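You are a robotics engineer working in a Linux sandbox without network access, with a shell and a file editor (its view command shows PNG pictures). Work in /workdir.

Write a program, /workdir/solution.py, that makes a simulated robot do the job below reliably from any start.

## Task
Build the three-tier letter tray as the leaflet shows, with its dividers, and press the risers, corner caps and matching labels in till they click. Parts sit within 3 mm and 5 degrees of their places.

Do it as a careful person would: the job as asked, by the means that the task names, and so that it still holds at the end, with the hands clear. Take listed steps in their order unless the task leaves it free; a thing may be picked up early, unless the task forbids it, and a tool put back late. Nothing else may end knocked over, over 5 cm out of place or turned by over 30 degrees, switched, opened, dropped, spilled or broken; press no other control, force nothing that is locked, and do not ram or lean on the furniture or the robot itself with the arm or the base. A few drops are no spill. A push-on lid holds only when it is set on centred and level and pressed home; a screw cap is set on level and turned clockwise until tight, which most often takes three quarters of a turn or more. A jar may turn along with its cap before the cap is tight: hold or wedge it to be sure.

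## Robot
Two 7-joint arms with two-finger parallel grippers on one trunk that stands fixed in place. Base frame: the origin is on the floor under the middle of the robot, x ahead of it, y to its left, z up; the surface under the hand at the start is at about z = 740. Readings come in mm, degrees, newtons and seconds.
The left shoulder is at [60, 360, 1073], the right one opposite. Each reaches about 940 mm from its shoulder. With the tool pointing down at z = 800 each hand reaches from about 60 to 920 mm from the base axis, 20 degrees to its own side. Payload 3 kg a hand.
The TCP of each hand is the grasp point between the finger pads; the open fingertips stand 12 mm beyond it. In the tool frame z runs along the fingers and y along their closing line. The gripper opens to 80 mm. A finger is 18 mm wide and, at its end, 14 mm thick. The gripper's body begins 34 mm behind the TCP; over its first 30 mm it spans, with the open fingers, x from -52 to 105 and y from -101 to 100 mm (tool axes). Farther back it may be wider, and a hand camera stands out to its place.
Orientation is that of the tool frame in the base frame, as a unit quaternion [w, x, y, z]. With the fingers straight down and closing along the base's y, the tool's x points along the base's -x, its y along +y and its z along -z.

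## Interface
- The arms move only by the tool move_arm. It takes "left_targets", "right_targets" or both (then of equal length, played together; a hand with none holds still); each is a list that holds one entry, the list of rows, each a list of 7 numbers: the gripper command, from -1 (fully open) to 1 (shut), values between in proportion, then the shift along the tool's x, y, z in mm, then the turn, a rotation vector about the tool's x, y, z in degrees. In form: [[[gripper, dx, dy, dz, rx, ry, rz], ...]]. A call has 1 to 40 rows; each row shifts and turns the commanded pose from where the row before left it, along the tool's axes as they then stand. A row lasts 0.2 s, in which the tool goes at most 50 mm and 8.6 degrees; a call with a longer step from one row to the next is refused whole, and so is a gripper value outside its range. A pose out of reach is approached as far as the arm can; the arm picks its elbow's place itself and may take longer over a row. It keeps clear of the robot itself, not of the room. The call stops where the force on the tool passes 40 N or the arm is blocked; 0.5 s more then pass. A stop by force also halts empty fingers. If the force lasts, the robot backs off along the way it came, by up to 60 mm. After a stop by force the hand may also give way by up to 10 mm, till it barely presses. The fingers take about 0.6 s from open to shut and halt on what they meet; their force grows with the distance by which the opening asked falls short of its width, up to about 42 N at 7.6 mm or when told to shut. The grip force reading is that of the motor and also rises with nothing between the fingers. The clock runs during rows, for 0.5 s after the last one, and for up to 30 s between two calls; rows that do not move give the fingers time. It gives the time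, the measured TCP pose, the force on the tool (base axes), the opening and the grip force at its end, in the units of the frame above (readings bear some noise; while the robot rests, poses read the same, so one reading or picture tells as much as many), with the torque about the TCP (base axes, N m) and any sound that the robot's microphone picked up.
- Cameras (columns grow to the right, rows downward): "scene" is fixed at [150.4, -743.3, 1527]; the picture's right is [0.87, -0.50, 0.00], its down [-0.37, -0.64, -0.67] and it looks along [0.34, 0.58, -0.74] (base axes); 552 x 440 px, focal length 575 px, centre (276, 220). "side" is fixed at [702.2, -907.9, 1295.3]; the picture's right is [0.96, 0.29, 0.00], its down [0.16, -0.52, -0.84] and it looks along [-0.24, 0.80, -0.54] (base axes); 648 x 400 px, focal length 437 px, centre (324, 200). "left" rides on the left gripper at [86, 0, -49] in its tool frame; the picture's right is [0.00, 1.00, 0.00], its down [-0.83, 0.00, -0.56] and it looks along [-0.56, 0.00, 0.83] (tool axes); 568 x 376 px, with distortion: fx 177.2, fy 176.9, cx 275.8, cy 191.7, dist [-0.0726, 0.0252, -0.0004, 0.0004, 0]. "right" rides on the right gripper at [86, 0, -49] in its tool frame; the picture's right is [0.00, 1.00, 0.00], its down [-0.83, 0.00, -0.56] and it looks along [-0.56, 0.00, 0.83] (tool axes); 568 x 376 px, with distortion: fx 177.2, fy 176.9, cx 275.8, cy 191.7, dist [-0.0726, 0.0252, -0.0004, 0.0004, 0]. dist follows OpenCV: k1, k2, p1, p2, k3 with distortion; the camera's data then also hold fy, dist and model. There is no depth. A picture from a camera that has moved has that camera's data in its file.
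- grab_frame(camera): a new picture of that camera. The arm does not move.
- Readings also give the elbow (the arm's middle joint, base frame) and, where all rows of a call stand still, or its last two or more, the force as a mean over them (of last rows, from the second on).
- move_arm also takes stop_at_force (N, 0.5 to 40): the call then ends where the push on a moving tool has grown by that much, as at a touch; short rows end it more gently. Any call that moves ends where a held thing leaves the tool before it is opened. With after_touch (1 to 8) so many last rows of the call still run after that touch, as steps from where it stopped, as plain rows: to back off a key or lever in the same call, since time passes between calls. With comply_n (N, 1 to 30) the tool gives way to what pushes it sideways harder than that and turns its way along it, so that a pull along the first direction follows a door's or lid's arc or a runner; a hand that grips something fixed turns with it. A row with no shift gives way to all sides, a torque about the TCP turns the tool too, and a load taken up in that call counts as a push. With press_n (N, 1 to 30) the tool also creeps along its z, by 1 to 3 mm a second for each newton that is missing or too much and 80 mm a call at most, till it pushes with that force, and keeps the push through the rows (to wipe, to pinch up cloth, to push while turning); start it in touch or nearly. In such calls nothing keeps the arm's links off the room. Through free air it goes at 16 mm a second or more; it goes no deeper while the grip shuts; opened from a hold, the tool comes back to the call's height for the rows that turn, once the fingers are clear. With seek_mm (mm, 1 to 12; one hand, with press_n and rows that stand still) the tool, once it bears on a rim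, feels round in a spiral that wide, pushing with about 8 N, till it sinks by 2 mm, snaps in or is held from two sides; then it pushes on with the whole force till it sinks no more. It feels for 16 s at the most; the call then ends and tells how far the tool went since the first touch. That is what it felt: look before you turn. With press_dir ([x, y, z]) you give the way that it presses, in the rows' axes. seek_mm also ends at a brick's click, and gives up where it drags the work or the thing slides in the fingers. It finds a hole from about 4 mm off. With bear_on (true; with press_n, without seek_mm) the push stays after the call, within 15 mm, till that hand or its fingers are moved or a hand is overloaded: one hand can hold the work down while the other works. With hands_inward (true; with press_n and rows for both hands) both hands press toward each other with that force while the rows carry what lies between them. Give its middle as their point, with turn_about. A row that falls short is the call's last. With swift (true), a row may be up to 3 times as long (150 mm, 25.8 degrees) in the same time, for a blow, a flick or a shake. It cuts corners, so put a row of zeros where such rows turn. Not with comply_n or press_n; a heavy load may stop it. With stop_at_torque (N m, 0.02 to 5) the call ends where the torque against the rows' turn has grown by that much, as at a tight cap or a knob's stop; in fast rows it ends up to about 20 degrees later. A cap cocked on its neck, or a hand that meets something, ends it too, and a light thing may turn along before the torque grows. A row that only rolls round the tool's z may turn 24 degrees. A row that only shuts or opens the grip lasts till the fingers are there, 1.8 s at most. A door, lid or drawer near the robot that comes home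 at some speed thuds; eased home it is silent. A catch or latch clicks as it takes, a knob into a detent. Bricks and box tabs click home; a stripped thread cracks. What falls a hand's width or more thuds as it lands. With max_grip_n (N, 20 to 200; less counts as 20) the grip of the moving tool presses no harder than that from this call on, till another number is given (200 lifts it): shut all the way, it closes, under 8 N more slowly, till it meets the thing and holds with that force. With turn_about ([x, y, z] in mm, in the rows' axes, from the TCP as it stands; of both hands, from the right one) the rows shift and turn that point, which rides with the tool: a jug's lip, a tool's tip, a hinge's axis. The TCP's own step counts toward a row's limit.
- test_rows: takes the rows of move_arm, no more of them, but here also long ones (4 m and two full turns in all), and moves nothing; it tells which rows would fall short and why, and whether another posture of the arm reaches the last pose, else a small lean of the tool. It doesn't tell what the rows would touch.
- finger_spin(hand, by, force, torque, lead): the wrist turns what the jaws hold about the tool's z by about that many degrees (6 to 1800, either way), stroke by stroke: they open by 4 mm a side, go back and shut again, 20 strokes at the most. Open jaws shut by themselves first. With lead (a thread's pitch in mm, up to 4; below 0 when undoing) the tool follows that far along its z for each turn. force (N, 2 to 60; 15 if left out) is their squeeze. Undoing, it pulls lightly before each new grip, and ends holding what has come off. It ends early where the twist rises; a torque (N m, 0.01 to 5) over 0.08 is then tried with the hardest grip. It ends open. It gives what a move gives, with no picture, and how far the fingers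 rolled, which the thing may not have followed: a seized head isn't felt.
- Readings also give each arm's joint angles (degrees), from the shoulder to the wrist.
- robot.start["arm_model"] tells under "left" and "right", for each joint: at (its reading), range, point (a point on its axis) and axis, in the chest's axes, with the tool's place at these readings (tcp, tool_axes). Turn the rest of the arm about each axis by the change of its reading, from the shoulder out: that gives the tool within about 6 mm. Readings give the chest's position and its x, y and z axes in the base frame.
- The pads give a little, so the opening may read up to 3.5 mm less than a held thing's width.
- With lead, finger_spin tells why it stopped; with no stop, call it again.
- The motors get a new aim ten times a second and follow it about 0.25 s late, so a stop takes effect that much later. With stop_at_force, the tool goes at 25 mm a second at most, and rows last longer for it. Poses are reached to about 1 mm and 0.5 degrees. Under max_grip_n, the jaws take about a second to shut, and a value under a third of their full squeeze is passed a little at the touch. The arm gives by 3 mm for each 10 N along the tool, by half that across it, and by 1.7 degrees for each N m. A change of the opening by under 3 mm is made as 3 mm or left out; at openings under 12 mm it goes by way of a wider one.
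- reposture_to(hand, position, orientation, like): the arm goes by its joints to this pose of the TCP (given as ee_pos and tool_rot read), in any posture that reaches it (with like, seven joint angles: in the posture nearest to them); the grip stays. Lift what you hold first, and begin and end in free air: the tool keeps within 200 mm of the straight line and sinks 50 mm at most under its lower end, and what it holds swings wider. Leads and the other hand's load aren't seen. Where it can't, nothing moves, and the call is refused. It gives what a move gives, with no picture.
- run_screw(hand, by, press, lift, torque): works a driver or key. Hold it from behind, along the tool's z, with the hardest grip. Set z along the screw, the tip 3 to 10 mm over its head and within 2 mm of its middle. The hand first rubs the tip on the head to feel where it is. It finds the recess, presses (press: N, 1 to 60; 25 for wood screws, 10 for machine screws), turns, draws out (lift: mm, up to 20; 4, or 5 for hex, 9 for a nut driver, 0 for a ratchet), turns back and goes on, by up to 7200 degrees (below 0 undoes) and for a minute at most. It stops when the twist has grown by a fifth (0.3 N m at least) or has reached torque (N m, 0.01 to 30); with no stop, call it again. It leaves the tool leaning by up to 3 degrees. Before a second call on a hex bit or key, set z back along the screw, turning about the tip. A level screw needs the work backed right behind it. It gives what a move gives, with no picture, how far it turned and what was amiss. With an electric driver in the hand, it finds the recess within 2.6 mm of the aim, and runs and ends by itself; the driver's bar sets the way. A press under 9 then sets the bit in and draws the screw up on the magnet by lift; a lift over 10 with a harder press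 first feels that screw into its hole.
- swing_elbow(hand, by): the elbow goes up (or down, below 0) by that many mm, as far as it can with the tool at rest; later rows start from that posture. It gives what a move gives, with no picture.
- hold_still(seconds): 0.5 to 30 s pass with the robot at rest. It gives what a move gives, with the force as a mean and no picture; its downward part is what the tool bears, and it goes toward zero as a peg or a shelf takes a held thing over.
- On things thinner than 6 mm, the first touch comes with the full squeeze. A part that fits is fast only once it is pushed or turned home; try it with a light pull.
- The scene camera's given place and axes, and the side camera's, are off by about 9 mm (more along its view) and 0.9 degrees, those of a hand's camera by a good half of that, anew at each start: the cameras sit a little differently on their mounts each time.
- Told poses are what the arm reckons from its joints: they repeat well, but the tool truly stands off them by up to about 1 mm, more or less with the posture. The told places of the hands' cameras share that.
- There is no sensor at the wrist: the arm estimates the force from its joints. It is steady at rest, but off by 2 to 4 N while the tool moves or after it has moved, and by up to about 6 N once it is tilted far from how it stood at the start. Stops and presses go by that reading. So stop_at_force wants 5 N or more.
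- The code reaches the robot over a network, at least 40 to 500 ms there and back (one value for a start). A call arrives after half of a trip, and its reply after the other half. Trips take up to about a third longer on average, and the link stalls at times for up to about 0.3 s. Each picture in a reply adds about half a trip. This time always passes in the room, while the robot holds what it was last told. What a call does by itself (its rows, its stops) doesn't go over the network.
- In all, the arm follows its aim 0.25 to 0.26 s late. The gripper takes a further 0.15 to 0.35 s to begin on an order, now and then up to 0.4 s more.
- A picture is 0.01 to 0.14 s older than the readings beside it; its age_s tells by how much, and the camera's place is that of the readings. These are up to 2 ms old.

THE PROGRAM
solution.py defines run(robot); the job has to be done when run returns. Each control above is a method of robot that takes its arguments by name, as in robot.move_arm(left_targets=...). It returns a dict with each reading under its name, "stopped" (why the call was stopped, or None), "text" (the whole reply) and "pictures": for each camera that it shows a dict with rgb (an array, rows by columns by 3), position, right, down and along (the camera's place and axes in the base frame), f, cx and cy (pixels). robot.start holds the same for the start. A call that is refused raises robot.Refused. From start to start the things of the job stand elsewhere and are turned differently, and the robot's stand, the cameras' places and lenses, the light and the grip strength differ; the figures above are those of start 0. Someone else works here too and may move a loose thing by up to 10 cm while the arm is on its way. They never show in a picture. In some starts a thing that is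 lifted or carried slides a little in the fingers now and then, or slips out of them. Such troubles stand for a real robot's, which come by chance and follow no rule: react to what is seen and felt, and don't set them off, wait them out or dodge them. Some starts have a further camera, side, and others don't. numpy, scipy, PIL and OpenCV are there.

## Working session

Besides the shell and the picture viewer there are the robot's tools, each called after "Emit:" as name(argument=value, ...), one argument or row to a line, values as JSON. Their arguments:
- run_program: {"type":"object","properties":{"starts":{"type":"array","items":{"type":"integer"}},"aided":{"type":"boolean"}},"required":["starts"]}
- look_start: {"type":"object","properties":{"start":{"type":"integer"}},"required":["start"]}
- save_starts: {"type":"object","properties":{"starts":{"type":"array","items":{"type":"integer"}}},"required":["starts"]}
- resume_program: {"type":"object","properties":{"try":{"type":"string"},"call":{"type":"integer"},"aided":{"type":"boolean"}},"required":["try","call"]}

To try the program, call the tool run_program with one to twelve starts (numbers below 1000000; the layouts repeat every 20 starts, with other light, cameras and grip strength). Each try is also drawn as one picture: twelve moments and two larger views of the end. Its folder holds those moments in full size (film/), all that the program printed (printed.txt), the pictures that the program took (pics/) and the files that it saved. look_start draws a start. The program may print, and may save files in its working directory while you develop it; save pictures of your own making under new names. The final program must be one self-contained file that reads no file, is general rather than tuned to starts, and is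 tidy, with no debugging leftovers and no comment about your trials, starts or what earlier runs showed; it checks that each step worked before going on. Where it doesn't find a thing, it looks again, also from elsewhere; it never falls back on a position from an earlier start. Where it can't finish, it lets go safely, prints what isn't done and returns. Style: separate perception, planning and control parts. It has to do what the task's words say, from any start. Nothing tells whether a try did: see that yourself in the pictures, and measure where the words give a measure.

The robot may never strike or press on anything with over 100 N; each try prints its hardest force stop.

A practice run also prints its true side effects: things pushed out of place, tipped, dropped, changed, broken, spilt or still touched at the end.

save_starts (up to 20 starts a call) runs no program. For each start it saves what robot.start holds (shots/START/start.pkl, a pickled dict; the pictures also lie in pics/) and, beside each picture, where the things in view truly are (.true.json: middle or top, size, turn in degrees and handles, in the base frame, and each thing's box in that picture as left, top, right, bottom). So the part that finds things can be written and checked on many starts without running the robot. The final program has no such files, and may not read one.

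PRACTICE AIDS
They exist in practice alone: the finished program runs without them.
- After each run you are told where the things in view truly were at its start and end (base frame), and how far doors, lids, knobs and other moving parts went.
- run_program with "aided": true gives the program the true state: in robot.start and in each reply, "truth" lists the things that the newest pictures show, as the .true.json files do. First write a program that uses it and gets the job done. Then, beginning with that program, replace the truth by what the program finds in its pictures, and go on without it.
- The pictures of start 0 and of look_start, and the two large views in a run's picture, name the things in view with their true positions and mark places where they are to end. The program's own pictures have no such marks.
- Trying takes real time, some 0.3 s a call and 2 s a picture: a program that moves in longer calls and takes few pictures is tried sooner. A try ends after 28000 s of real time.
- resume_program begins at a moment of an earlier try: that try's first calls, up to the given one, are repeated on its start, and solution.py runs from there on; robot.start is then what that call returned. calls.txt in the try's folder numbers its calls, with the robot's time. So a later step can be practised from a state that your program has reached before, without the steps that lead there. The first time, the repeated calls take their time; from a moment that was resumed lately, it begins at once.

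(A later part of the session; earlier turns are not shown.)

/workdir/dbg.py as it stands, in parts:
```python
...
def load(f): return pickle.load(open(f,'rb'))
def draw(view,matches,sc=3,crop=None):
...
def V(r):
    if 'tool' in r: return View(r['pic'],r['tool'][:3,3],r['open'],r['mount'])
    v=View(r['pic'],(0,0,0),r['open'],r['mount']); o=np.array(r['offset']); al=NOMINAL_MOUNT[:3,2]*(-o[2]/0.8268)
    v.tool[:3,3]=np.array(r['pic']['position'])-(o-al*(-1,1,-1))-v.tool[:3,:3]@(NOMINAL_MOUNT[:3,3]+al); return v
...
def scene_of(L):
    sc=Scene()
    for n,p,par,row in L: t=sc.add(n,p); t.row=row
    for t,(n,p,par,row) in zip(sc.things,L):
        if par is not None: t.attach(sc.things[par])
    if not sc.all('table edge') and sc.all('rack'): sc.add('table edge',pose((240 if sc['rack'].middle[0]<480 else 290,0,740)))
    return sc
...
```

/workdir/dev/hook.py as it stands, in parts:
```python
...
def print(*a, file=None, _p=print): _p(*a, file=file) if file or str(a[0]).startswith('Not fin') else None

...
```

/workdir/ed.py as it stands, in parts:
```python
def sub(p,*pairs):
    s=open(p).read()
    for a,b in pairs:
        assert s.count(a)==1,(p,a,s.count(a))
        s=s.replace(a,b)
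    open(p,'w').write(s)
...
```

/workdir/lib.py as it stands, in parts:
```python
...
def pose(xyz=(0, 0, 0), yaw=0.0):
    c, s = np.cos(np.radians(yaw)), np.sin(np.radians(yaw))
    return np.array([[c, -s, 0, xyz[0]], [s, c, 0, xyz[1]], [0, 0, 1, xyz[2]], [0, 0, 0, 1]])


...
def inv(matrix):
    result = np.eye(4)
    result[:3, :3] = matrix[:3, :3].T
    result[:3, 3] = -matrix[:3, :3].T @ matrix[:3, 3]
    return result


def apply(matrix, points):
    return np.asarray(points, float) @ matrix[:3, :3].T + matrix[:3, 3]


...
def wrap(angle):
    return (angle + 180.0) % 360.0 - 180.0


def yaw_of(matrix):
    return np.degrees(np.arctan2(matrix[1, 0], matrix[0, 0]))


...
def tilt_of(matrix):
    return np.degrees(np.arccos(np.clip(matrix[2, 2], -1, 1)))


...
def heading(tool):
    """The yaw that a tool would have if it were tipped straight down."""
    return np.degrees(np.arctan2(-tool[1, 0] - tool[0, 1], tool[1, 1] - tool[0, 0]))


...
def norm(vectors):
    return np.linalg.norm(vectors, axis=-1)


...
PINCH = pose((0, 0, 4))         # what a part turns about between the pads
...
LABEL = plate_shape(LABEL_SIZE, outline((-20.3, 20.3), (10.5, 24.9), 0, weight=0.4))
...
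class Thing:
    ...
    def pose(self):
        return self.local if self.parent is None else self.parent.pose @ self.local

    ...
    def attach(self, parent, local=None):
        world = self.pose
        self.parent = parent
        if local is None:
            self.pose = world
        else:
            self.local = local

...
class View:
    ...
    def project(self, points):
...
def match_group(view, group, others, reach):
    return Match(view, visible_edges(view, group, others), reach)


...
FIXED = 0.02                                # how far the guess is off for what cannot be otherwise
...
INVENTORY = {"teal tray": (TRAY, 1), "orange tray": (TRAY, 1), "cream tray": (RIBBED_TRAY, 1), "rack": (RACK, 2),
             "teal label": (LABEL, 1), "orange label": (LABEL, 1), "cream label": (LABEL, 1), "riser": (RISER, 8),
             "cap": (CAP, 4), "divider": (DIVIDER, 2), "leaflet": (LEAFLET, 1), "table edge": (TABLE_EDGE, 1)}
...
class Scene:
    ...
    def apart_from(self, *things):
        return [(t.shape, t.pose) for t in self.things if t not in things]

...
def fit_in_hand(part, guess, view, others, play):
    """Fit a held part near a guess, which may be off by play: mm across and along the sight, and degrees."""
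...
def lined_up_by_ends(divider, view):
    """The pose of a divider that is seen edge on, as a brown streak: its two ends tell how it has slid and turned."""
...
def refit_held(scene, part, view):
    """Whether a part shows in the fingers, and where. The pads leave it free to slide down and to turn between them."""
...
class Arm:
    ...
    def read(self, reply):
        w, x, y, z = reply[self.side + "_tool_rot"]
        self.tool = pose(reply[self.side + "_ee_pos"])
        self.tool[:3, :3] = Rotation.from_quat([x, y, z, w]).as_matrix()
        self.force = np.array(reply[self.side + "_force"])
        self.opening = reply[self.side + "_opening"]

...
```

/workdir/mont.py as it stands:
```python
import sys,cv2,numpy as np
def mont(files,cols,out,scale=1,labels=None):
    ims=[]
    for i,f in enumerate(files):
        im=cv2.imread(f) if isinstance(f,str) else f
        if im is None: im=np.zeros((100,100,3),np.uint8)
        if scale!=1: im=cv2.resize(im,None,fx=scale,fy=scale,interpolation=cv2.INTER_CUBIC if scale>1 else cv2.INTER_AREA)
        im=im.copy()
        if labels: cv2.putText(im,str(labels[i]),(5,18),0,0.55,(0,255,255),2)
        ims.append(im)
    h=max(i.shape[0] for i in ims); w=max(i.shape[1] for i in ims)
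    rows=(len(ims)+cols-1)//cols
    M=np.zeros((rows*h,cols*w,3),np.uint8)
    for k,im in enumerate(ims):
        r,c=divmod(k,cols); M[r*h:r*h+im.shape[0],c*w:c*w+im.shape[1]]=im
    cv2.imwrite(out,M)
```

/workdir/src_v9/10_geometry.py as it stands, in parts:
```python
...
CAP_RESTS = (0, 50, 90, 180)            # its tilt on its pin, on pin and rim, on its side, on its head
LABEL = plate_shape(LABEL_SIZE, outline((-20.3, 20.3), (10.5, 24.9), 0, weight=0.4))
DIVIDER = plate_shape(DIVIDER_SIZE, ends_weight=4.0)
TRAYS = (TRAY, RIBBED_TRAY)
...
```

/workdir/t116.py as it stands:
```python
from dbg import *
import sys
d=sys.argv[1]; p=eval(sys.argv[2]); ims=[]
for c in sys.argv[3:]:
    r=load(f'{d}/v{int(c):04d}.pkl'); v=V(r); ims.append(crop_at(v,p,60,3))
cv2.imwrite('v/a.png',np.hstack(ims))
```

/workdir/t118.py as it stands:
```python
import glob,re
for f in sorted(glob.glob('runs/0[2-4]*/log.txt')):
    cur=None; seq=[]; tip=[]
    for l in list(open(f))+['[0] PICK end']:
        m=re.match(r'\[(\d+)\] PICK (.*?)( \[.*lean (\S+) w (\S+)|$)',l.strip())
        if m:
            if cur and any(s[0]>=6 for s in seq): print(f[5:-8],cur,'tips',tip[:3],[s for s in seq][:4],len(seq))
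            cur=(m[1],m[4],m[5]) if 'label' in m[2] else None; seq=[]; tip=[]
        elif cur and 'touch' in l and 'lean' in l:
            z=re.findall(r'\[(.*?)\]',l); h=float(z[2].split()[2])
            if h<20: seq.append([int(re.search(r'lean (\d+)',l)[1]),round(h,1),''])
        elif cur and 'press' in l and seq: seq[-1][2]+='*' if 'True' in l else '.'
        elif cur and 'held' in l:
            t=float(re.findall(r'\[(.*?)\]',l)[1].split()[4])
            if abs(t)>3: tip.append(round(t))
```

View /workdir/v/a.png

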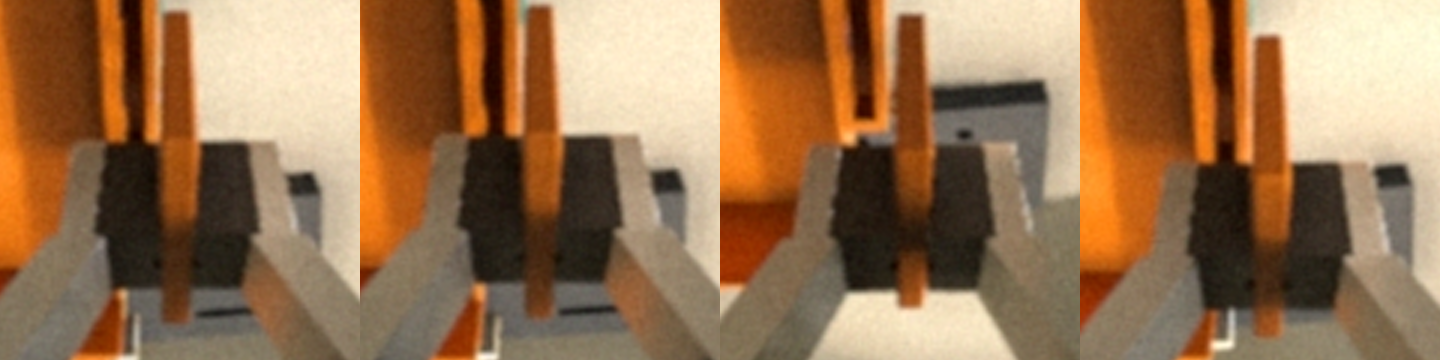

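```bash
cd /workdir && sed -i "s/elif cur and 'held' in l:/elif cur and '  held' in l:/" t118.py && python3 t118.py | cut -c1-190 | tail -40; sed -n 269,345p src/30_scene.py; grep -n "def tray_shape" -A34 src/10_geometry.py
```

```text
022_start10 ('55', '0', '47.0') tips [-54] [[54, -4.6, '...'], [54, -5.6, '...'], [54, -4.2, '...'], [54, -5.2, '...']] 14
022_start18 ('422', '24', '4.1') tips [] [[24, 7.4, '*']] 1
023_start12 ('662', '12', '4.1') tips [] [[12, 5.3, '.*']] 1
024_start103 ('403', '24', '4.1') tips [] [[24, 1.4, '*']] 1
024_start108 ('123', '0', '47.0') tips [5, -20, -14] [[5, 10.7, '.'], [15, 3.5, '....']] 2
024_start110 ('81', '0', '47.0') tips [-17, -14, 3] [[17, 0.6, '...'], [29, -3.3, '...']] 2
024_start113 ('67', '0', '47.0') tips [6, -7] [[6, 9.8, '.'], [5, 7.3, '.'], [5, 7.9, '.'], [2, 3.4, '....']] 7
024_start114 ('412', '24', '4.1') tips [] [[24, 7.5, '.*']] 1
024_start118 ('408', '24', '4.1') tips [] [[24, 7.5, '.'], [24, 7.2, '.*']] 2
025_start200 ('944', '12', '4.1') tips [] [[12, -6.8, '']] 1
025_start200 ('1091', '0', '4.1') tips [-7] [[0, -2.4, '...'], [8, -5.8, '']] 2
025_start206 ('263', '12', '4.1') tips [] [[12, 1.6, '*']] 1
028_start303 ('482', '12', '4.1') tips [] [[12, 0.7, '*']] 1
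028_start309 ('491', '24', '4.1') tips [] [[24, 2.8, '*']] 1
028_start312 ('505', '12', '4.1') tips [] [[12, 1.1, '*']] 1
028_start313 ('547', '24', '4.1') tips [] [[24, 6.5, '.*']] 1
032_start409 ('497', '24', '4.1') tips [] [[24, 6.8, '.*']] 1
033_start423 ('508', '12', '4.1') tips [] [[12, 7.0, '.*']] 1
033_start432 ('462', '12', '4.1') tips [] [[12, 7.7, '.*']] 1
033_start438 ('473', '24', '4.1') tips [] [[24, 1.4, '*']] 1
033_start444 ('433', '24', '4.1') tips [] [[24, 0.9, '*']] 1
033_start452 ('454', '12', '4.1') tips [] [[13, 0.9, '*']] 1
034_start452 ('450', '12', '4.1') tips [] [[12, 6.7, '.'], [12, 7.0, '.'], [12, 6.8, '.'], [12, 5.1, '*']] 4
034_start461 ('2157', '12', '4.1') tips [] [[12, 11.1, '.'], [12, 7.5, '.'], [12, 7.6, '.'], [12, 7.6, '.']] 14
034_start464 ('468', '12', '4.1') tips [] [[12, 7.1, '.*']] 1
035_start472 ('457', '12', '4.1') tips [] [[13, 6.7, '.*']] 1
035_start473 ('473', '24', '4.1') tips [] [[24, 1.1, '*']] 1
035_start474 ('470', '12', '4.1') tips [] [[12, 1.2, '*']] 1
035_start478 ('465', '24', '4.1') tips [] [[24, 7.9, '*']] 1
035_start480 ('488', '12', '4.1') tips [] [[12, 2.7, '*']] 1
036_start483 ('485', '12', '4.1') tips [] [[12, 7.0, '.*']] 1
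036_start484 ('458', '24', '4.1') tips [] [[25, 7.0, '.*']] 1
036_start492 ('452', '12', '4.1') tips [] [[12, 1.4, '*']] 1
037_start494 ('504', '12', '4.1') tips [] [[11, 1.1, '*']] 1
037_start498 ('527', '24', '4.1') tips [] [[24, 1.4, '*']] 1
040_start512 ('278', '0', '4.1') tips [-14] [[15, 1.4, '...'], [15, 1.3, '...'], [15, 0.7, '...'], [15, 0.4, '...']] 14
040_start512 ('569', '0', '4.1') tips [-11] [[0, 7.3, '.'], [11, 1.3, '...'], [11, -0.6, '...'], [12, 6.5, '....']] 14
040_start512 ('1046', '24', '4.1') tips [] [[24, 1.4, '*']] 1
040_start514 ('484', '12', '4.1') tips [] [[12, 4.0, '.*']] 1
def between_pads(shape, held):
    local = apply(held, shape.skin)
    return ((np.abs(local[:, :2]) < (PAD_X + 2, 30)).all(1) & (local[:, 2] < PAD_TIP)).any()


def fit_in_hand(part, guess, view, others, play):
    """Fit a held part near a guess, which may be off by play: mm across and along the sight, and degrees."""
    x, _, z = apply(inv(view.tool) @ guess, part.shape.middle) - view.mount[:3, 3]
    frame = view.tool @ pitched(np.degrees(np.arctan2(x, z)))
    frame[:3, 3] = part.parent.pose[:3, 3]
    fit = Fit([(part.shape, inv(frame) @ guess)], frame, [view], play, FINE, others)
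    return fit, fit.pose @ inv(frame) @ guess


def at_likely_distance(part, where, view):
    """One view hardly tells how far off a small part is: it has stayed near where it was, or has slid straight down."""
    if part.shape not in (RISER, CAP, LABEL):
        return where
    pinched = (inv(part.local) @ PINCH)[:3, 3]
    moved = apply(where, pinched) - apply(part.pose, pinched)
    sight = apply(where, part.shape.middle) - view.camera[:3, 3]
    weights = np.array([1, 1, 0.05 if norm(np.cross(moved, sight)) > 1.5 * norm(sight) else 1])
    return shifted(where, -sight * (moved @ (weights * sight)) / (sight @ (weights * sight)))


def lined_up_by_ends(divider, view):
    """The pose of a divider that is seen edge on, as a brown streak: its two ends tell how it has slid and turned."""
    eye = view.mount[:3, 3]
    corners = apply(divider.local, [(s * DIVIDER.high[0], 0, z) for s in (-1, 1) for z in (0, DIVIDER.high[2])]) - eye
    order = np.argsort(np.arctan2(corners[:, 0], corners[:, 2]))
    slopes, offsets = [], []
    for corner, outward in zip(corners[order[[0, -1]]], (-1, 1)):
        angles = outward * np.arange(-11, 11, 0.1)
        arc = apply(view.tool, eye + Rotation.from_euler("y", angles[:, None], degrees=True).apply(corner))
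        warm = warmth(view.sample(view.project(arc) + np.array([[(column, 0)] for column in (-12, 12, -4, -2, 0, 2, 4)])))
        beside, middle = warm[:2].min(0), warm[2:].max(0)
        votes = np.clip(middle - 0.65 * beside - 0.35 * np.percentile(middle, 90), -0.15, 0.15) * view.sees(arc)
        offsets.append(np.radians(angles[np.argmax(np.cumsum(votes) - 0.05 * np.abs(angles))]) * norm(corner))
        across = np.cross((0, 1, 0), corner) / norm(corner)
        slopes.append((across[0], across[2], np.radians(np.cross(eye + corner - PINCH[:3, 3], across)[1])))
    dx, dz, turn = solve_robustly(np.array(slopes), np.array(offsets), np.array([1, 4]), np.inf, 0, (0.7, 3, 4))
    return view.tool @ PINCH @ twist([dx, 0, dz, 0, turn, 0]) @ inv(PINCH) @ divider.local


def refit_held(scene, part, view):
    """Whether a part shows in the fingers, and where. The pads leave it free to slide down and to turn between them."""
    others, edge_on = scene.apart_from(part), part.shape is DIVIDER and abs(part.local[1, 1]) > 0.9
    aside, sag = (0.2, 3.0) if part.shape in TRAYS else (0.3 if edge_on else FIXED, FIXED)
    best, where = fit_in_hand(part, lined_up_by_ends(part, view) if edge_on else part.pose, view, others, (
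        1, aside, 1 if part.shape is DIVIDER else 2, sag, 0.3 if part.shape in (CAP, LABEL) else 1.5, aside))
    to_beat = 1.15 * best.merit
    plumb = view.tool @ pitched(np.degrees(np.arctan2(-view.tool[2, 0], -view.tool[2, 2])))
    for turn in (0, -6, 6, -12, 12, -20, 20, -30, 30, -42, 42, -55, 55):
        if best.score > (0.5 if edge_on else 0.8 if abs(turn) < 30 else 0.55):
            break
        slid = shifted(view.tool, 18 * plumb[:3, 2]) @ PINCH @ pitched(turn) @ inv(PINCH) @ part.local
        edges = visible_edges(view, [(part.shape, slid)], ())
        edges = edges.only(slice(None, None, 1 + len(edges.point) // 80))
        for shift in best_shifts([(view, edges, plumb)], (3, 0, 22), 1.0, 2 if turn else 4):
            guess = shifted(slid, plumb[:3, :3] @ shift)
            if between_pads(part.shape, inv(view.tool) @ guess):
                fit, found = fit_in_hand(part, guess, view, others, (1, aside, 1, sag, 2 if turn else 0.5, aside))
                merit = fit.merit * (0.9 - abs(turn) / 250 if turn else 1)
                if merit > to_beat:
                    best, where, to_beat = fit, found, merit
    if best.score > 0.4:
        part.pose = at_likely_distance(part, where, view)
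    return best.score > 0.4


def seems_upside_down(scene, riser, view):
    """Whether a held riser shows better with its long pin where the short one was thought to be."""
    scores = [fit_in_hand(riser, way, view, scene.apart_from(riser), np.ones(6))[0].score
              for way in (riser.pose, end_for_end(RISER, riser.pose))]
    return scores[1] > scores[0]


264:def tray_shape(ribbed=False):
265-    top, half = TRAY_HEIGHT, WALL / 2
266-    width, length = WALL_X + half, WALL_Y + half
267-    boxes = [[(-width, width), (-length, length), (0, TRAY_FLOOR)],
268-             [(-width, width), (WALL_Y - half, length), (0, top)],
269-             [(-width, width), (-length - 1, half - WALL_Y), (0, POCKET_TOP)],
270-             [(-29, 29), (-122, -length), (0, POCKET_TOP)]]
271-    edges = outline((-24.4, 24.4), (POCKET_Y - 2.8, POCKET_Y + 2.8), POCKET_TOP, inside_dark=True)
272-    edges += strip((-76, WALL_Y, top), (76, WALL_Y, top), (0, WALL, 0), step=4, weight=0.4)
273-    edges.append(Edges.line((-26, -121.1, POCKET_TOP), (26, -121.1, POCKET_TOP), 3, weight=0.4))
274-    for s in (-1, 1):
275-        edges += strip((s * 31, -WALL_Y, POCKET_TOP), (s * 76, -WALL_Y, POCKET_TOP), (0, WALL, 0), step=4, weight=0.4)
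276-        boxes.append([(s * (WALL_X - half), s * width), (-length, length), (0, top)])
277-        edges += strip((s * WALL_X, -88, top), (s * WALL_X, 88, top), (WALL, 0, 0), step=4, weight=0.4)
278-        for y, side in itertools.product(SLOT_YS * ribbed, (-1, 1)):
279-            boxes.append([(s * 72.3, s * WALL_X), (y + side * 2.1, y + side * 4.65), (0, RIB_TOP)])
280-            edges += strip((s * 73, y + side * 3.4, RIB_TOP), (s * 77.5, y + side * 3.4, RIB_TOP), (0, 2.5, 0), step=0.5)
281-    for x, y in CORNERS:
282-        outward = 0 if x > 0 else 180
283-        edges.append(Edges.ring((x, y, top), 4.05, hole=True, step=0.8))
284-        edges.append(Edges.ring((x, y, top), 9.0, (outward - 120, outward + 120)))
285-    return Shape(boxes, [(x, y, 0, top, 9, 9) for x, y in CORNERS], edges)
286-
287-
288-def with_underside(tray):
289-    """A tray with those edges as well that show when it lies on its side."""
290-    x, y = WALL_X + WALL / 2, WALL_Y + WALL / 2
291-    edges = outline((-x, x), (-y, y), 0, step=4) + outline((WALL - x, x - WALL), (WALL - y, y - WALL), TRAY_FLOOR, step=8, weight=0.5)
292-    for corner in CORNERS:
293-        edges.append(Edges.ring((*corner, 0), 9.0, np.array([-120, 120]) + 180 * (corner[0] < 0), step=2))
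294-        edges.append(Edges.line((np.sign(corner[0]) * x, np.sign(corner[1]) * y, 1), (np.sign(corner[0]) * x, np.sign(corner[1]) * y, 29), 3))
295-    return Shape(tray.boxes, tray.cones, [tray.edges, *edges])
296-
297-
298-def plate_shape(size, panel=(), ends_weight=1.0):
```

```bash
cd /workdir && cat > t119.py <<'EOF'
from dbg import *
d='runs/040_start512'
for c in (289,308,325,579,595,615,867):
    r=load(f'{d}/v{c:04d}.pkl'); v=V(r)
    t=[t for t in r['truth'] if t['name'].startswith('orange label')][0]
    m=[e for e in r['scene'] if e[0]=='orange label'][0][1]
    print(c,'true',apply(inv(r['tool']),np.array(t['centre'],float)),'model before',apply(inv(r['tool'])@m,LABEL.middle),round(np.degrees(np.arcsin((inv(r['tool'])@m)[0,2])),1),{k:t[k] for k in t if k not in('name','centre')})
print(PINCH[:3,3])
ims=[]
for c,c2 in ((289,308),(579,595),(595,615)):
    r=load(f'{d}/v{c:04d}.pkl'); v=V(r); r2=load(f'{d}/v{c2:04d}.pkl')
    for rr in (r,r2):
        m=v.tool@inv(rr['tool'])@[e for e in rr['scene'] if e[0]=='orange label'][0][1]
        px=v.project(apply(v.tool,np.array([0,0,10.]))).astype(int)
        ims.append(draw(v,[match_group(v,[(LABEL,m)],(),1.5)],6,(px[0]-20,px[1]-65,px[0]+20,px[1]+55)))
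cv2.imwrite('v/a.png',np.hstack(ims))
EOF
python3 t119.py | cut -c1-260
```

```text
289 true [-0.28  0.1  11.3 ] model before [ 0.33 -0.   11.7 ] 0.3 {'size': [48.0, 5.0, 28.0], 'yaw': 83.0, 'tilt': 0, 'foot_top_z': [861.0, 889.0]}
308 true [-0.21  0.93  9.56] model before [-1.5  -0.09 15.3 ] 14.8 {'size': [48.0, 5.0, 28.0], 'yaw': 83.0, 'tilt': 10, 'foot_top_z': [845.0, 881.0]}
325 true [0.05 0.26 9.52] model before [-0.97 -0.09 12.95] 14.5 {'size': [48.0, 5.0, 28.0], 'yaw': 83.0, 'tilt': 10, 'foot_top_z': [842.0, 878.0]}
579 true [-0.88 -0.14 11.5 ] model before [-0.29  0.   11.99] 0.0 {'size': [48.0, 5.0, 28.0], 'yaw': -97.0, 'tilt': 0, 'foot_top_z': [859.0, 888.0]}
595 true [-1.    0.89 12.2 ] model before [-0.18 -0.01 12.13] -0.1 {'size': [48.0, 5.0, 28.0], 'yaw': -98.0, 'tilt': 0, 'foot_top_z': [843.0, 871.0]}
615 true [-0.49  0.3  10.21] model before [-1.7  -0.09 14.79] 11.3 {'size': [48.0, 5.0, 28.0], 'yaw': -98.0, 'tilt': 11, 'foot_top_z': [844.0, 880.0]}
867 true [-0.4   0.35 11.8 ] model before [ 0.28 -0.   11.39] 0.2 {'size': [48.0, 5.0, 28.0], 'yaw': 82.0, 'tilt': 1, 'foot_top_z': [861.0, 890.0]}
[0. 0. 4.]
```

View /workdir/v/a.png

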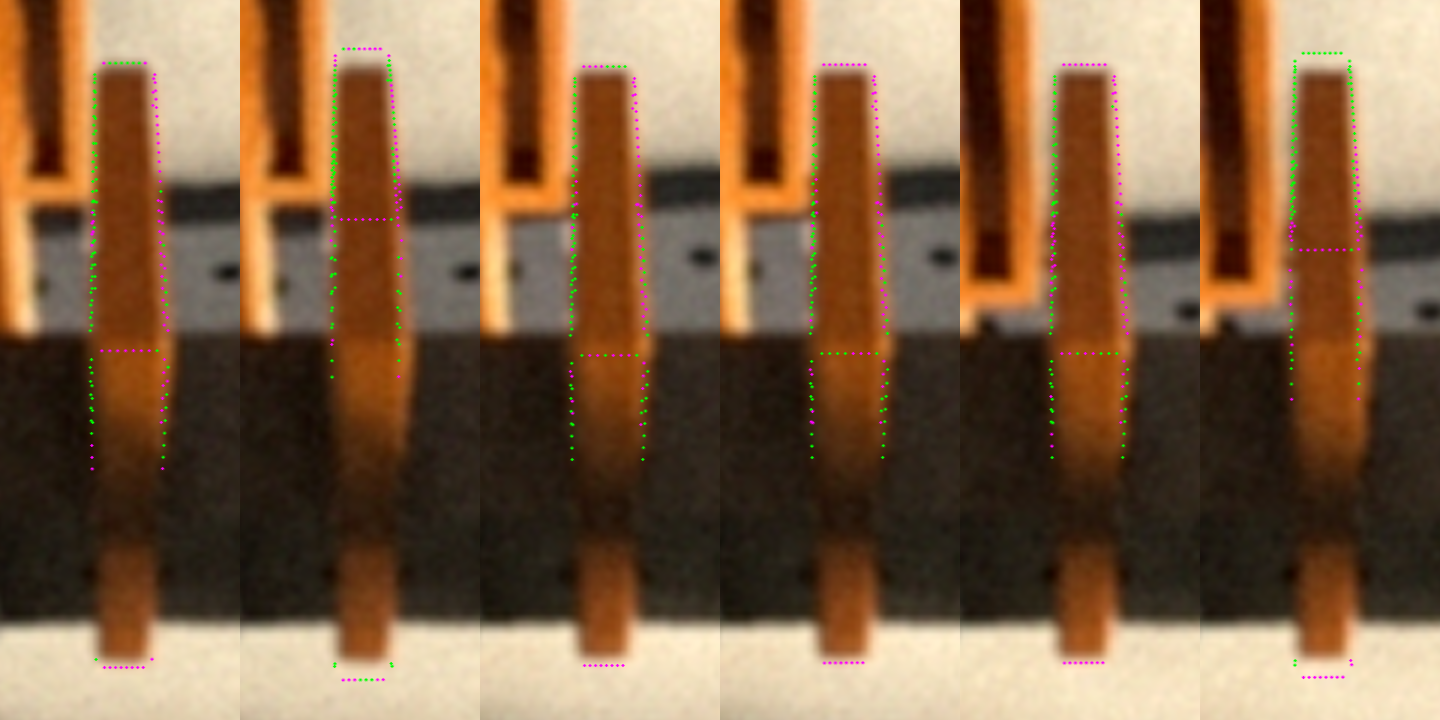

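```bash
cd /workdir && sed -n 298,308p src/10_geometry.py; cat > t120.py <<'EOF'
# dataset of held labels -> lab.pkl
from dbg import *
import glob,re
D=[]
for d in sorted(glob.glob('runs/0[3-4][0-9]_*')+glob.glob('runs/02[6-9]_*')):
    try: L=open(d+'/log.txt').read()
    except: continue
    seen={}
    for m in re.finditer(r'\[(\d+)\]   held (\w+ label)',L):
        c=int(m[1]); seen[m[2]]=seen.get(m[2],0)+1
        if seen[m[2]]>4 and not (d.endswith('040_start512') and c in (579,595)): continue
        try: r=load(f'{d}/v{c:04d}.pkl')
        except: continue
        e=[e for e in r['scene'] if e[0]==m[2]]
        if not e or 'tool' not in r: continue
        t=[t for t in r['truth'] or [] if 'label' in t['name'] and norm(np.array(t['centre'])-r['tool'][:3,3])<40]
        if t: r['name']=m[2]; r['d']=d[5:]; r['t']=t[0]; r['truth']=None; D.append(r)
pickle.dump(D,open('lab.pkl','wb')); print(len(D))
EOF
python3 t120.py; cat > t121.py <<'EOF'
from dbg import *
import lib,types,multiprocessing as mp,sys
D=load('lab.pkl')
def one(i):
    r=D[i]; v=V(r); sc=scene_of(r['scene']); part=sc[r['name']]
    arm=types.SimpleNamespace(pose=r['tool']); part.attach(arm); p0=part.pose
    edge=abs(part.local[1,1])>0.9
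    ok=refit_held(sc,part,v)
    e=r['tool'][:3,:3].T@(part.middle-r['t']['centre']); t=tilt_of(part.pose)
    return r['d'],r['call'],r['name'][:4],edge,ok,e,round(t,1),r['t']['tilt'],round(tilt_of(p0),1)
R=mp.Pool(2).map(one,range(len(D)),8)
pickle.dump(R,open('lab_res.pkl','wb'))
for edge in (True,False):
    S=[x for x in R if x[3]==edge]; print('edge',edge,len(S),'failed',sum(not x[4] for x in S),'rms',np.sqrt(np.mean([x[5]**2 for x in S],0)))
    for x in S:
        if not x[4] or abs(x[6]-x[7])>3.5 or norm(x[5])>3.5 or (edge and abs(x[7]-x[8])>3): print('  ',*x)
EOF
OMP_NUM_THREADS=1 python3 t121.py
```

```text
def plate_shape(size, panel=(), ends_weight=1.0):
    """A label or divider standing on its lower edge, with its length along x. panel is drawn on both faces."""
    x, y, top = size[0] / 2, size[1] / 2, size[2]
    edges = [edge.moved(twist([0, s * y, 0, 90, 0, 0])) for edge in panel for s in (-1, 1)]
    for z in (0, top):
        edges += strip((1 - x, 0, z), (x - 1, 0, z), (0, 2 * y, 0))
        edges += [Edges.line((s * x, 0.5 - y, z), (s * x, y - 0.5, z), 0.5, weight=ends_weight) for s in (-1, 1)]
    for s in (-1, 1):
        edges += strip((s * x, 0, 1), (s * x, 0, top - 1), (0, 2 * y, 0), step=1.0)
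    return Shape([[(-x, x), (-y, y), (0, top)]], edges=edges)

255
edge True 252 failed 1 rms [1.22 0.43 0.88]
   031_start322 181 teal True True [3.81 0.26 0.16] 0.3 3 0.3
   031_start322 192 teal True True [ 4.04 -0.31 -1.63] 0.1 6 0.2
   034_start461 421 oran True True [-4.86  0.19  2.99] 0.2 0 0.3
   034_start461 434 oran True True [-6.17  0.16  4.07] 0.4 0 0.2
   034_start461 450 oran True True [-6.01 -0.18  3.95] 0.2 0 0.2
   037_start494 165 teal True True [ 4.87  1.51 -4.85] 0.2 0 0.1
   037_start497 312 oran True True [ 4.32  0.1  -1.35] 0.7 0 0.1
   037_start502 182 teal True False [-0.31  0.26  0.2 ] 0.6 1 0.6
   040_start512 289 oran True True [-1.22 -0.19  4.  ] 14.3 0 0.2
   040_start512 308 oran True True [-0.77 -1.02  3.39] 0.2 10 0.1
   040_start512 325 oran True True [-1.03 -0.36  3.43] 0.2 10 0.2
   040_start512 342 oran True True [-1.48 -0.99  3.76] 0.2 10 0.1
   040_start512 595 oran True True [-0.7  -0.98  2.58] 11.2 0 0.3
edge False 3 failed 0 rms [0.66 0.43 0.75]
```

```bash
cd /workdir && cat > e6.py <<'EOF'
from ed import *
sub(S,("""    others, edge_on = scene.apart_from(part), part.shape is DIVIDER and abs(part.local[1, 1]) > 0.9
    aside, sag = (0.2, 3.0) if part.shape in TRAYS else (0.3 if edge_on else FIXED, FIXED)
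    best, where = fit_in_hand(part, lined_up_by_ends(part, view) if edge_on else part.pose, view, others, (
""","""    others, edge_on = scene.apart_from(part), part.shape in (LABEL, DIVIDER) and abs(part.local[1, 1]) > 0.9
    aside, sag = (0.2, 3.0) if part.shape in TRAYS else (0.3 if edge_on else FIXED, FIXED)
    guess = lined_up_by_ends(part, view) if edge_on and part.shape is DIVIDER else part.pose
    best, where = fit_in_hand(part, guess, view, others, (
"""))
EOF
python3 e6.py; ./build.sh dev/hook.py; export OMP_NUM_THREADS=1; python3 t121.py; sed -i 's/^LABEL = plate_shape(LABEL_SIZE, outline((-20.3, 20.3), (10.5, 24.9), 0, weight=0.4))/LABEL = plate_shape(LABEL_SIZE, outline((-20.3, 20.3), (10.5, 24.9), 0, weight=0.4), ends_weight=2.5)/' src/10_geometry.py;  ./build.sh dev/hook.py; python3 t121.py; awk -F'[][]' '($2>=140 && $2<=185)' runs/037_start494/log.txt | cut -c1-130;  awk -F'[][]' '($2>=290 && $2<=330)' runs/037_start497/log.txt | cut -c1-130
```

```text
edge True 252 failed 0 rms [1.23 0.45 1.02]
   031_start322 181 teal True True [3.8  0.46 0.17] 0.3 3 0.3
   031_start322 192 teal True True [ 5.22 -0.02  0.14] 0.7 6 0.2
   033_start446 183 teal True True [ 2.15  0.68 -3.36] 0.3 0 0.1
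   034_start461 421 oran True True [-4.86  0.1   2.98] 0.2 0 0.3
   034_start461 434 oran True True [-6.17  0.07  4.06] 0.3 0 0.2
   034_start461 450 oran True True [-6.01 -0.28  3.94] 0.2 0 0.2
   037_start494 165 teal True True [ 4.88  1.51 -4.85] 0.2 0 0.1
   037_start497 312 oran True True [ 3.98  0.05 -1.68] 0.4 0 0.1
   040_start505 309 oran True True [ 1.14 -0.27 -6.62] 0.2 0 0.2
   040_start506 326 oran True True [ 0.19  0.23 -3.97] 0.2 1 0.6
   040_start512 308 oran True True [-0.87 -1.04  3.56] 0.1 10 0.1
   040_start512 325 oran True True [-1.03 -0.34  3.43] 0.0 10 0.2
   040_start512 342 oran True True [-1.48 -0.94  3.77] 0.3 10 0.1
edge False 3 failed 0 rms [0.66 0.43 0.75]
edge True 252 failed 0 rms [1.24 0.45 1.03]
   031_start322 181 teal True True [3.82 0.46 0.21] 0.2 3 0.3
   031_start322 192 teal True True [ 5.22 -0.04  0.14] 0.7 6 0.2
   034_start461 421 oran True True [-4.86  0.09  2.98] 0.3 0 0.3
   034_start461 434 oran True True [-6.17  0.07  4.06] 0.3 0 0.2
   034_start461 450 oran True True [-6.   -0.27  3.94] 0.3 0 0.2
   037_start494 165 teal True True [ 4.89  1.52 -4.85] 0.3 0 0.1
   037_start497 312 oran True True [ 4.07  0.27 -1.56] 0.3 0 0.1
   040_start505 309 oran True True [ 1.1  -0.27 -6.7 ] 0.3 0 0.2
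   040_start506 326 oran True True [ 0.14  0.25 -4.05] 0.2 1 0.6
   040_start512 308 oran True True [-1.79 -1.03  4.98] 0.1 10 0.1
   040_start512 325 oran True True [-1.03 -0.34  3.44] 0.0 10 0.2
   040_start512 342 oran True True [-1.48 -0.94  3.81] 0.3 10 0.1
edge False 3 failed 0 rms [0.66 0.43 0.75]
[146]   closed 4.2 [-0.51 -0.19 -0.2 ]
[149]   held teal label [ 0.35  0.13  0.54  0.   -0.04 -0.  ] 0.57 97 0.65 True
[149]   refit teal tray [0.36 1.39 0.   0.   0.   0.17] 0.66 294
[160]   touch [-0.03  0.14  8.76] -> [0.22 0.37 3.66] lean 1 True yaw -0.24 -0.24 T [ 0.07  0.12 -0.07]
[162]   press (12,) False [0.22 0.37 3.76]
[165]   held teal label [0.47 0.2  0.61 0.   0.14 0.  ] 0.62 113 0.62 True
[165]   refit teal tray [-0.11 -0.1   0.    0.    0.    0.04] 0.68 259
[171]   touch [ 0.32 -0.35 12.99] -> [ 0.15 -0.55 12.87] lean 1 True yaw -0.28 -0.28 T [0.02 0.14 0.04]
[173]   press (12,) False [ 0.35 -0.28 12.74]
[176]   held teal label [-0.11 -0.07 -0.19  0.    0.03  0.  ] 0.69 120 0.70 True
[176]   refit teal tray [ 0.07  0.17  0.    0.    0.   -0.04] 0.71 282
[184]   touch [0.55 0.34 9.23] -> [0.55 0.13 2.23] lean 0 True yaw 0.17 0.17 T [ 0.08 -0.09 -0.11]
[185]   # ['heard: snap']
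[293]   closed 4.1 [ 0.18  0.29 -1.2 ]
[296]   held orange label [ 0.33 -0.04  0.52 -0.   -0.05  0.01] 0.80 140 0.82 True
[296]   refit orange tray [0.8  0.87 0.   0.   0.   0.13] 0.88 284
[307]   touch [-0.28 -0.22  8.78] -> [-0.35 -0.01  7.28] lean 0 True yaw -0.17 -0.17 T [ 0.06  0.02 -0.12]
[309]   press (12,) False [ 0.05 -0.07  3.78]
[312]   held orange label [ 0.72 -0.17  0.63  0.05  0.74  0.04] 0.50 93 0.61 True
[312]   refit orange tray [ 0.13 -0.27  0.    0.    0.    0.05] 0.72 94
[323]   touch [-0.18 -0.45  9.62] -> [-0.19 -0.35  9.61] lean 1 True yaw -0.11 -0.02 T [-0.17  0.05 -0.03]
[325]   press (12,) False [ 0.08 -0.54  9.63]
[328]   held orange label [-0.14  0.06 -0.35 -0.    0.24  0.01] 0.63 113 0.66 True
[328]   refit orange tray [0.12 0.39 0.   0.   0.   0.16] 0.65 140
```

```bash
cd /workdir && python3 lg.py runs/03[0-7]_* runs/040_* | grep " label " | grep -v "w47" | grep -o " t[-0-9.]* p:[-0-9.]*\( p[:*][-0-9.]*\)\?" | awk '{print $1,$2,$3}' | sed 's/p://' | sort -k2 -n | awk '$2<6.4 && $2>1.5' | xargs -d '\n' printf '%s | '; echo; python3 lg.py runs/03[0-7]_* runs/040_* | grep " riser \| cap " | grep -o " t[-0-9.]* p:[-0-9.]*\( p[:*][-0-9.]*\)\?" | awk '{print $1,$2,$3}' | sed 's/p://' | sort -k2 -n | awk '$2<6.0 && $2>1.5' | xargs -d '\n' printf '%s | '; awk -F'[][]' '($2>=552 && $2<=640)' runs/040_start515/log.txt | cut -c1-130 | head -24;  awk -F'[][]' '($2>=284 && $2<=380)' runs/040_start507/log.txt | cut -c1-130 | head -34
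```

```text
t1.8 1.6 p:1.7 | t7.1 1.6 p*0.4 | t1.8 1.7 p:1.6 | t6.6 1.7 p*-0.6 | t2.0 1.8 p:1.9 | t8.1 1.8 p*0.7 | t2.0 1.9 p:1.8 | t2.1 1.9 p:1.9 | t8.0 2.0 p*0.7 | t8.2 2.7 p:-0.0 | t3.1 3.0 p:2.9 | t3.1 3.0 p:2.9 | t4.0 3.0 p*1.2 | t7.7 3.0 p*1.3 | t3.2 3.1 p*2.0 | t3.2 3.2 p:3.1 | t3.3 3.2 p:3.0 | t3.3 3.2 p:3.1 | t3.3 3.2 p:3.2 | t3.8 3.6  | t3.7 3.8  | t7.3 3.8  | t5.2 5.2  | t7.9 5.3  | t7.2 5.5  | t6.6 5.6  | t7.1 5.7  | t7.3 5.7  | t7.5 5.9  | t7.9 5.9  | t7.5 6.0  | t6.5 6.3  | 
t7.5 1.6 p*0.4 | t7.2 1.8 p*0.5 | t5.6 2.2 p:2.2 | t6.6 5.1  | t6.5 5.5  | t6.5 5.9  | [552] PICK cap [658. 258. 747.] left hd -33 lean 14 w 16.7 cost 6.5  cpu 101
[554]   cap 0.93 [657.74 258.11 746.54] tilt 50 yaw -33
[559]   closed 17.0 [ 0.06  0.23 -0.28]
[562]   held cap [-0.36 -0.11 -0.51  0.    0.1  -0.  ] 0.56 52 0.67 True
[562]   refit cream tray [-0.07  0.33  0.    0.    0.   -0.05] 0.78 327
[573]   touch [ 0.29 -0.09  8.3 ] -> [-0.23  0.29  7.6 ] lean 36 True yaw -60.01 -60.0 T [ 0.   -0.06 -0.06]
[575]   press (12,) False [-0.53  0.79  7.3 ]
[578]   held cap [-0.09 -0.06 -0.16  0.    0.1  -0.  ] 0.72 67 0.76 True
[578]   refit cream tray [-0.32 -0.38  0.    0.    0.    0.17] 0.77 304
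[589]   touch [ 0.5  -0.3   9.01] -> [ 0.23 -0.16  7.51] lean 36 True yaw -59.78 -59.78 T [-0.07 -0.    0.02]
[591]   press (12,) False [-0.21 -0.5   7.41]
[594]   held cap [ 0.01  0.01 -0.04  0.    0.14 -0.  ] 0.73 68 0.73 True
[594]   refit cream tray [0.27 0.33 0.   0.   0.   0.02] 0.74 294
[605]   touch [ 0.15 -0.1   8.9 ] -> [0.02 0.31 7.8 ] lean 36 True yaw -59.77 -59.77 T [0.14 0.01 0.02]
[607]   press (12,) False [-0.67  1.    7.49]
[610]   held cap [-0.02  0.08 -0.06  0.    0.09 -0.  ] 0.70 65 0.72 True
[610]   refit cream tray [ 0.22 -0.12  0.    0.    0.   -0.16] 0.70 278
[621]   touch [-0.44 -0.12  8.89] -> [-0.66 -0.12  7.59] lean 36 True yaw -60.13 -60.13 T [ 0.04 -0.07  0.02]
[623]   press (12,) False [-1.23 -0.02  7.28]
[626]   held cap [ 0.01  0.14 -0.04  0.    0.09 -0.  ] 0.75 71 0.79 True
[626]   refit cream tray [-0.11  0.1   0.    0.    0.    0.15] 0.79 310
[633]   touch [-0.11  0.8   7.98] -> [-0.47  0.98  7.48] lean 36 True yaw -60.24 -60.24 T [-0.05  0.05 -0.  ]
[635]   press (12,) False [-0.84  1.85  7.17]
[638]   held cap [ 0.01  0.15 -0.02  0.    0.07 -0.  ] 0.74 69 0.82 True
[284] PICK riser [476. 123. 754.] left hd -120 lean 12 w 13.1 cost 2.9  cpu 73
[286]   refit rack [-0.41  0.    0.    0.    0.    0.07] 0.75 1137
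[291]   closed 12.9 [ 0.31  0.03 -0.53]
[294]   held riser [-0.09  0.01 -0.13 -0.   -0.01  0.  ] 0.75 111 0.75 True
[294]   refit orange tray [0.73 2.52 0.   0.   0.   0.01] 0.64 266
[305]   touch [-0.87 -0.27  9.05] -> [-0.8   0.    7.75] lean 12 True yaw 89.74 89.74 T [ 0.02  0.1  -0.1 ]
[307]   press (12,) False [-0.67  0.55  7.75]
[310]   held riser [ 0.    0.03 -0.28  0.01  0.39 -0.  ] 0.76 114 0.77 True
[310]   refit orange tray [ 0.12 -0.24  0.    0.    0.   -0.06] 0.57 171
[316]   touch [ 0.04  0.28 10.39] -> [-0.29  0.43  7.39] lean 13 True yaw -89.86 -89.86 T [ 0.08 -0.06 -0.02]
[318]   press (12,) False [-0.49  0.89  7.29]
[321]   held riser [ 0.02  0.02 -0.04  0.01  0.09 -0.  ] 0.72 107 0.72 True
[321]   refit orange tray [0.01 0.07 0.   0.   0.   0.04] 0.58 174
[332]   touch [ 0.42 -0.14  8.93] -> [ 0.34 -0.19  7.33] lean 13 True yaw -89.91 -89.91 T [ 0.01 -0.03 -0.  ]
[334]   press (12,) False [0.25 0.34 7.23]
[337]   held riser [-0.07  0.03  0.05  0.01 -0.22 -0.  ] 0.70 105 0.72 True
[337]   refit orange tray [ 0.29 -0.22  0.    0.    0.   -0.05] 0.56 171
[347]   touch [-0.69  0.07  9.67] -> [-0.83 -0.48  7.47] lean 12 True yaw -89.95 -89.95 T [-0.17 -0.05 -0.05]
[349]   press (12,) False [-0.66 -0.38  7.37]
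[352]   held riser [-0.02  0.03 -0.04  0.   -0.   -0.  ] 0.75 112 0.75 True
[352]   refit orange tray [ 0.1  -0.4   0.    0.    0.   -0.07] 0.56 170
[361]   touch [-0.15  0.89  9.21] -> [0.06 0.7  7.22] lean 12 True yaw -89.82 -89.84 T [-0.07  0.    0.05]
[363]   press (12,) False [0.09 1.14 7.23]
[366]   held riser [ 0.2   0.02 -0.04  0.01  0.47 -0.  ] 0.72 107 0.73 True
[366]   refit orange tray [-0.19  0.    0.    0.    0.   -0.02] 0.59 175
[372]   touch [ 0.02 -0.48 10.03] -> [ 0.19 -0.37  7.13] lean 13 True yaw -89.87 -89.87 T [ 0.12 -0.06  0.01]
[374]   press (12,) False [ 0.24 -0.55  7.13]
[377]   held riser [-0.02  0.02 -0.01  0.   -0.03 -0.  ] 0.65 97 0.65 True
[377]   refit orange tray [ 0.13 -0.25  0.    0.    0.   -0.05] 0.57 176
```

```bash
cd /workdir && cat > t122.py <<'EOF'
from dbg import *
import sys
d=sys.argv[1]; nm=sys.argv[2]
for c in map(int,sys.argv[3:]):
    r=load(f'{d}/v{c:04d}.pkl'); v=V(r); T=r['tool']; F=pose(yaw=heading(T))[:3,:3]
    t=min([t for t in r['truth'] if nm in t['name']],key=lambda t:norm(t['centre']-T[:3,3]))
    e=min([e for e in r['scene'] if nm in e[0]],key=lambda e:norm(e[1][:3,3]-T[:3,3])); sh=INVENTORY[e[0]][0]
    tr=[(x['name'][:4],F.T@(apply([e for e in r['scene'] if e[0][:4]==x['name'][:4] and 'tray' in e[0]][0][1],(0,0,15))-x['centre']),round(wrap(yaw_of([e for e in r['scene'] if e[0][:4]==x['name'][:4] and 'tray' in e[0]][0][1])-x['yaw']),1)) for x in r['truth'] if 'letter' in x['name'] and norm(x['centre']-T[:3,3])<170]
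    print(c,'model-true',F.T@(apply(e[1],sh.middle)-t['centre']),'tilt',t['tilt'],round(tilt_of(e[1]),1),'lean',(F.T@T[:3,2]).round(2),tr[-1:])
EOF
python3 t122.py runs/040_start515 cap 562 578 594 610 626 638 ; python3 t122.py runs/040_start507 riser 294 310 321 337 352 366 377; python3 t116.py runs/040_start507 "(390,-125,862)" 294 310 337 377
```

```text
562 model-true [ 1.29  0.06 -0.03] tilt 4 0.3 lean [ 0.58  0.   -0.81] [('crea', array([-5.14,  2.92,  0.  ]), np.float64(-0.3))]
578 model-true [2.63 0.16 0.34] tilt 3 0.2 lean [ 0.59 -0.   -0.81] [('crea', array([-5.19,  2.67,  0.  ]), np.float64(-0.3))]
594 model-true [3.99 0.41 0.16] tilt 2 0.3 lean [ 0.59  0.   -0.81] [('crea', array([-4.77,  2.79,  0.  ]), np.float64(-0.1))]
610 model-true [ 6.3   0.03 -0.27] tilt 2 0.2 lean [ 0.59 -0.   -0.81] [('crea', array([-5.13,  2.68,  0.  ]), np.float64(-0.1))]
626 model-true [ 7.09  0.11 -0.56] tilt 1 0.1 lean [ 0.59 -0.   -0.81] [('crea', array([-5.29,  2.84,  0.  ]), np.float64(-0.3))]
638 model-true [ 7.32  0.43 -0.16] tilt 1 0.4 lean [ 0.59 -0.   -0.81] [('crea', array([-5.22,  2.74,  0.  ]), np.float64(-0.1))]
294 model-true [-0.71  0.26 -0.4 ] tilt 0 0.3 lean [ 0.2  -0.   -0.98] [('oran', array([-0.92,  5.47,  0.  ]), np.float64(-0.4))]
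310 model-true [ 0.27 -0.06 -1.11] tilt 0 0.4 lean [ 0.2   0.   -0.98] [('oran', array([-4.31,  4.27,  0.  ]), np.float64(-0.4))]
321 model-true [ 0.98 -0.77 -0.02] tilt 0 0.2 lean [ 0.21 -0.   -0.98] [('oran', array([-4.19,  4.47,  0.  ]), np.float64(-0.4))]
337 model-true [ 0.59 -0.4  -0.77] tilt 1 0.1 lean [ 0.22  0.   -0.98] [('oran', array([-4.23,  4.46,  0.  ]), np.float64(-0.4))]
352 model-true [ 1.03 -0.41 -0.12] tilt 0 0.2 lean [ 0.21  0.   -0.98] [('oran', array([-3.68,  3.97,  0.  ]), np.float64(-0.4))]
366 model-true [ 0.88 -0.72 -0.49] tilt 0 0.2 lean [ 0.21 -0.   -0.98] [('oran', array([-3.39,  4.26,  0.  ]), np.float64(-0.5))]
377 model-true [ 0.88 -0.37 -0.17] tilt 0 0.2 lean [ 0.22  0.   -0.97] [('oran', array([-3.33,  4.07,  0.  ]), np.float64(-0.5))]
```

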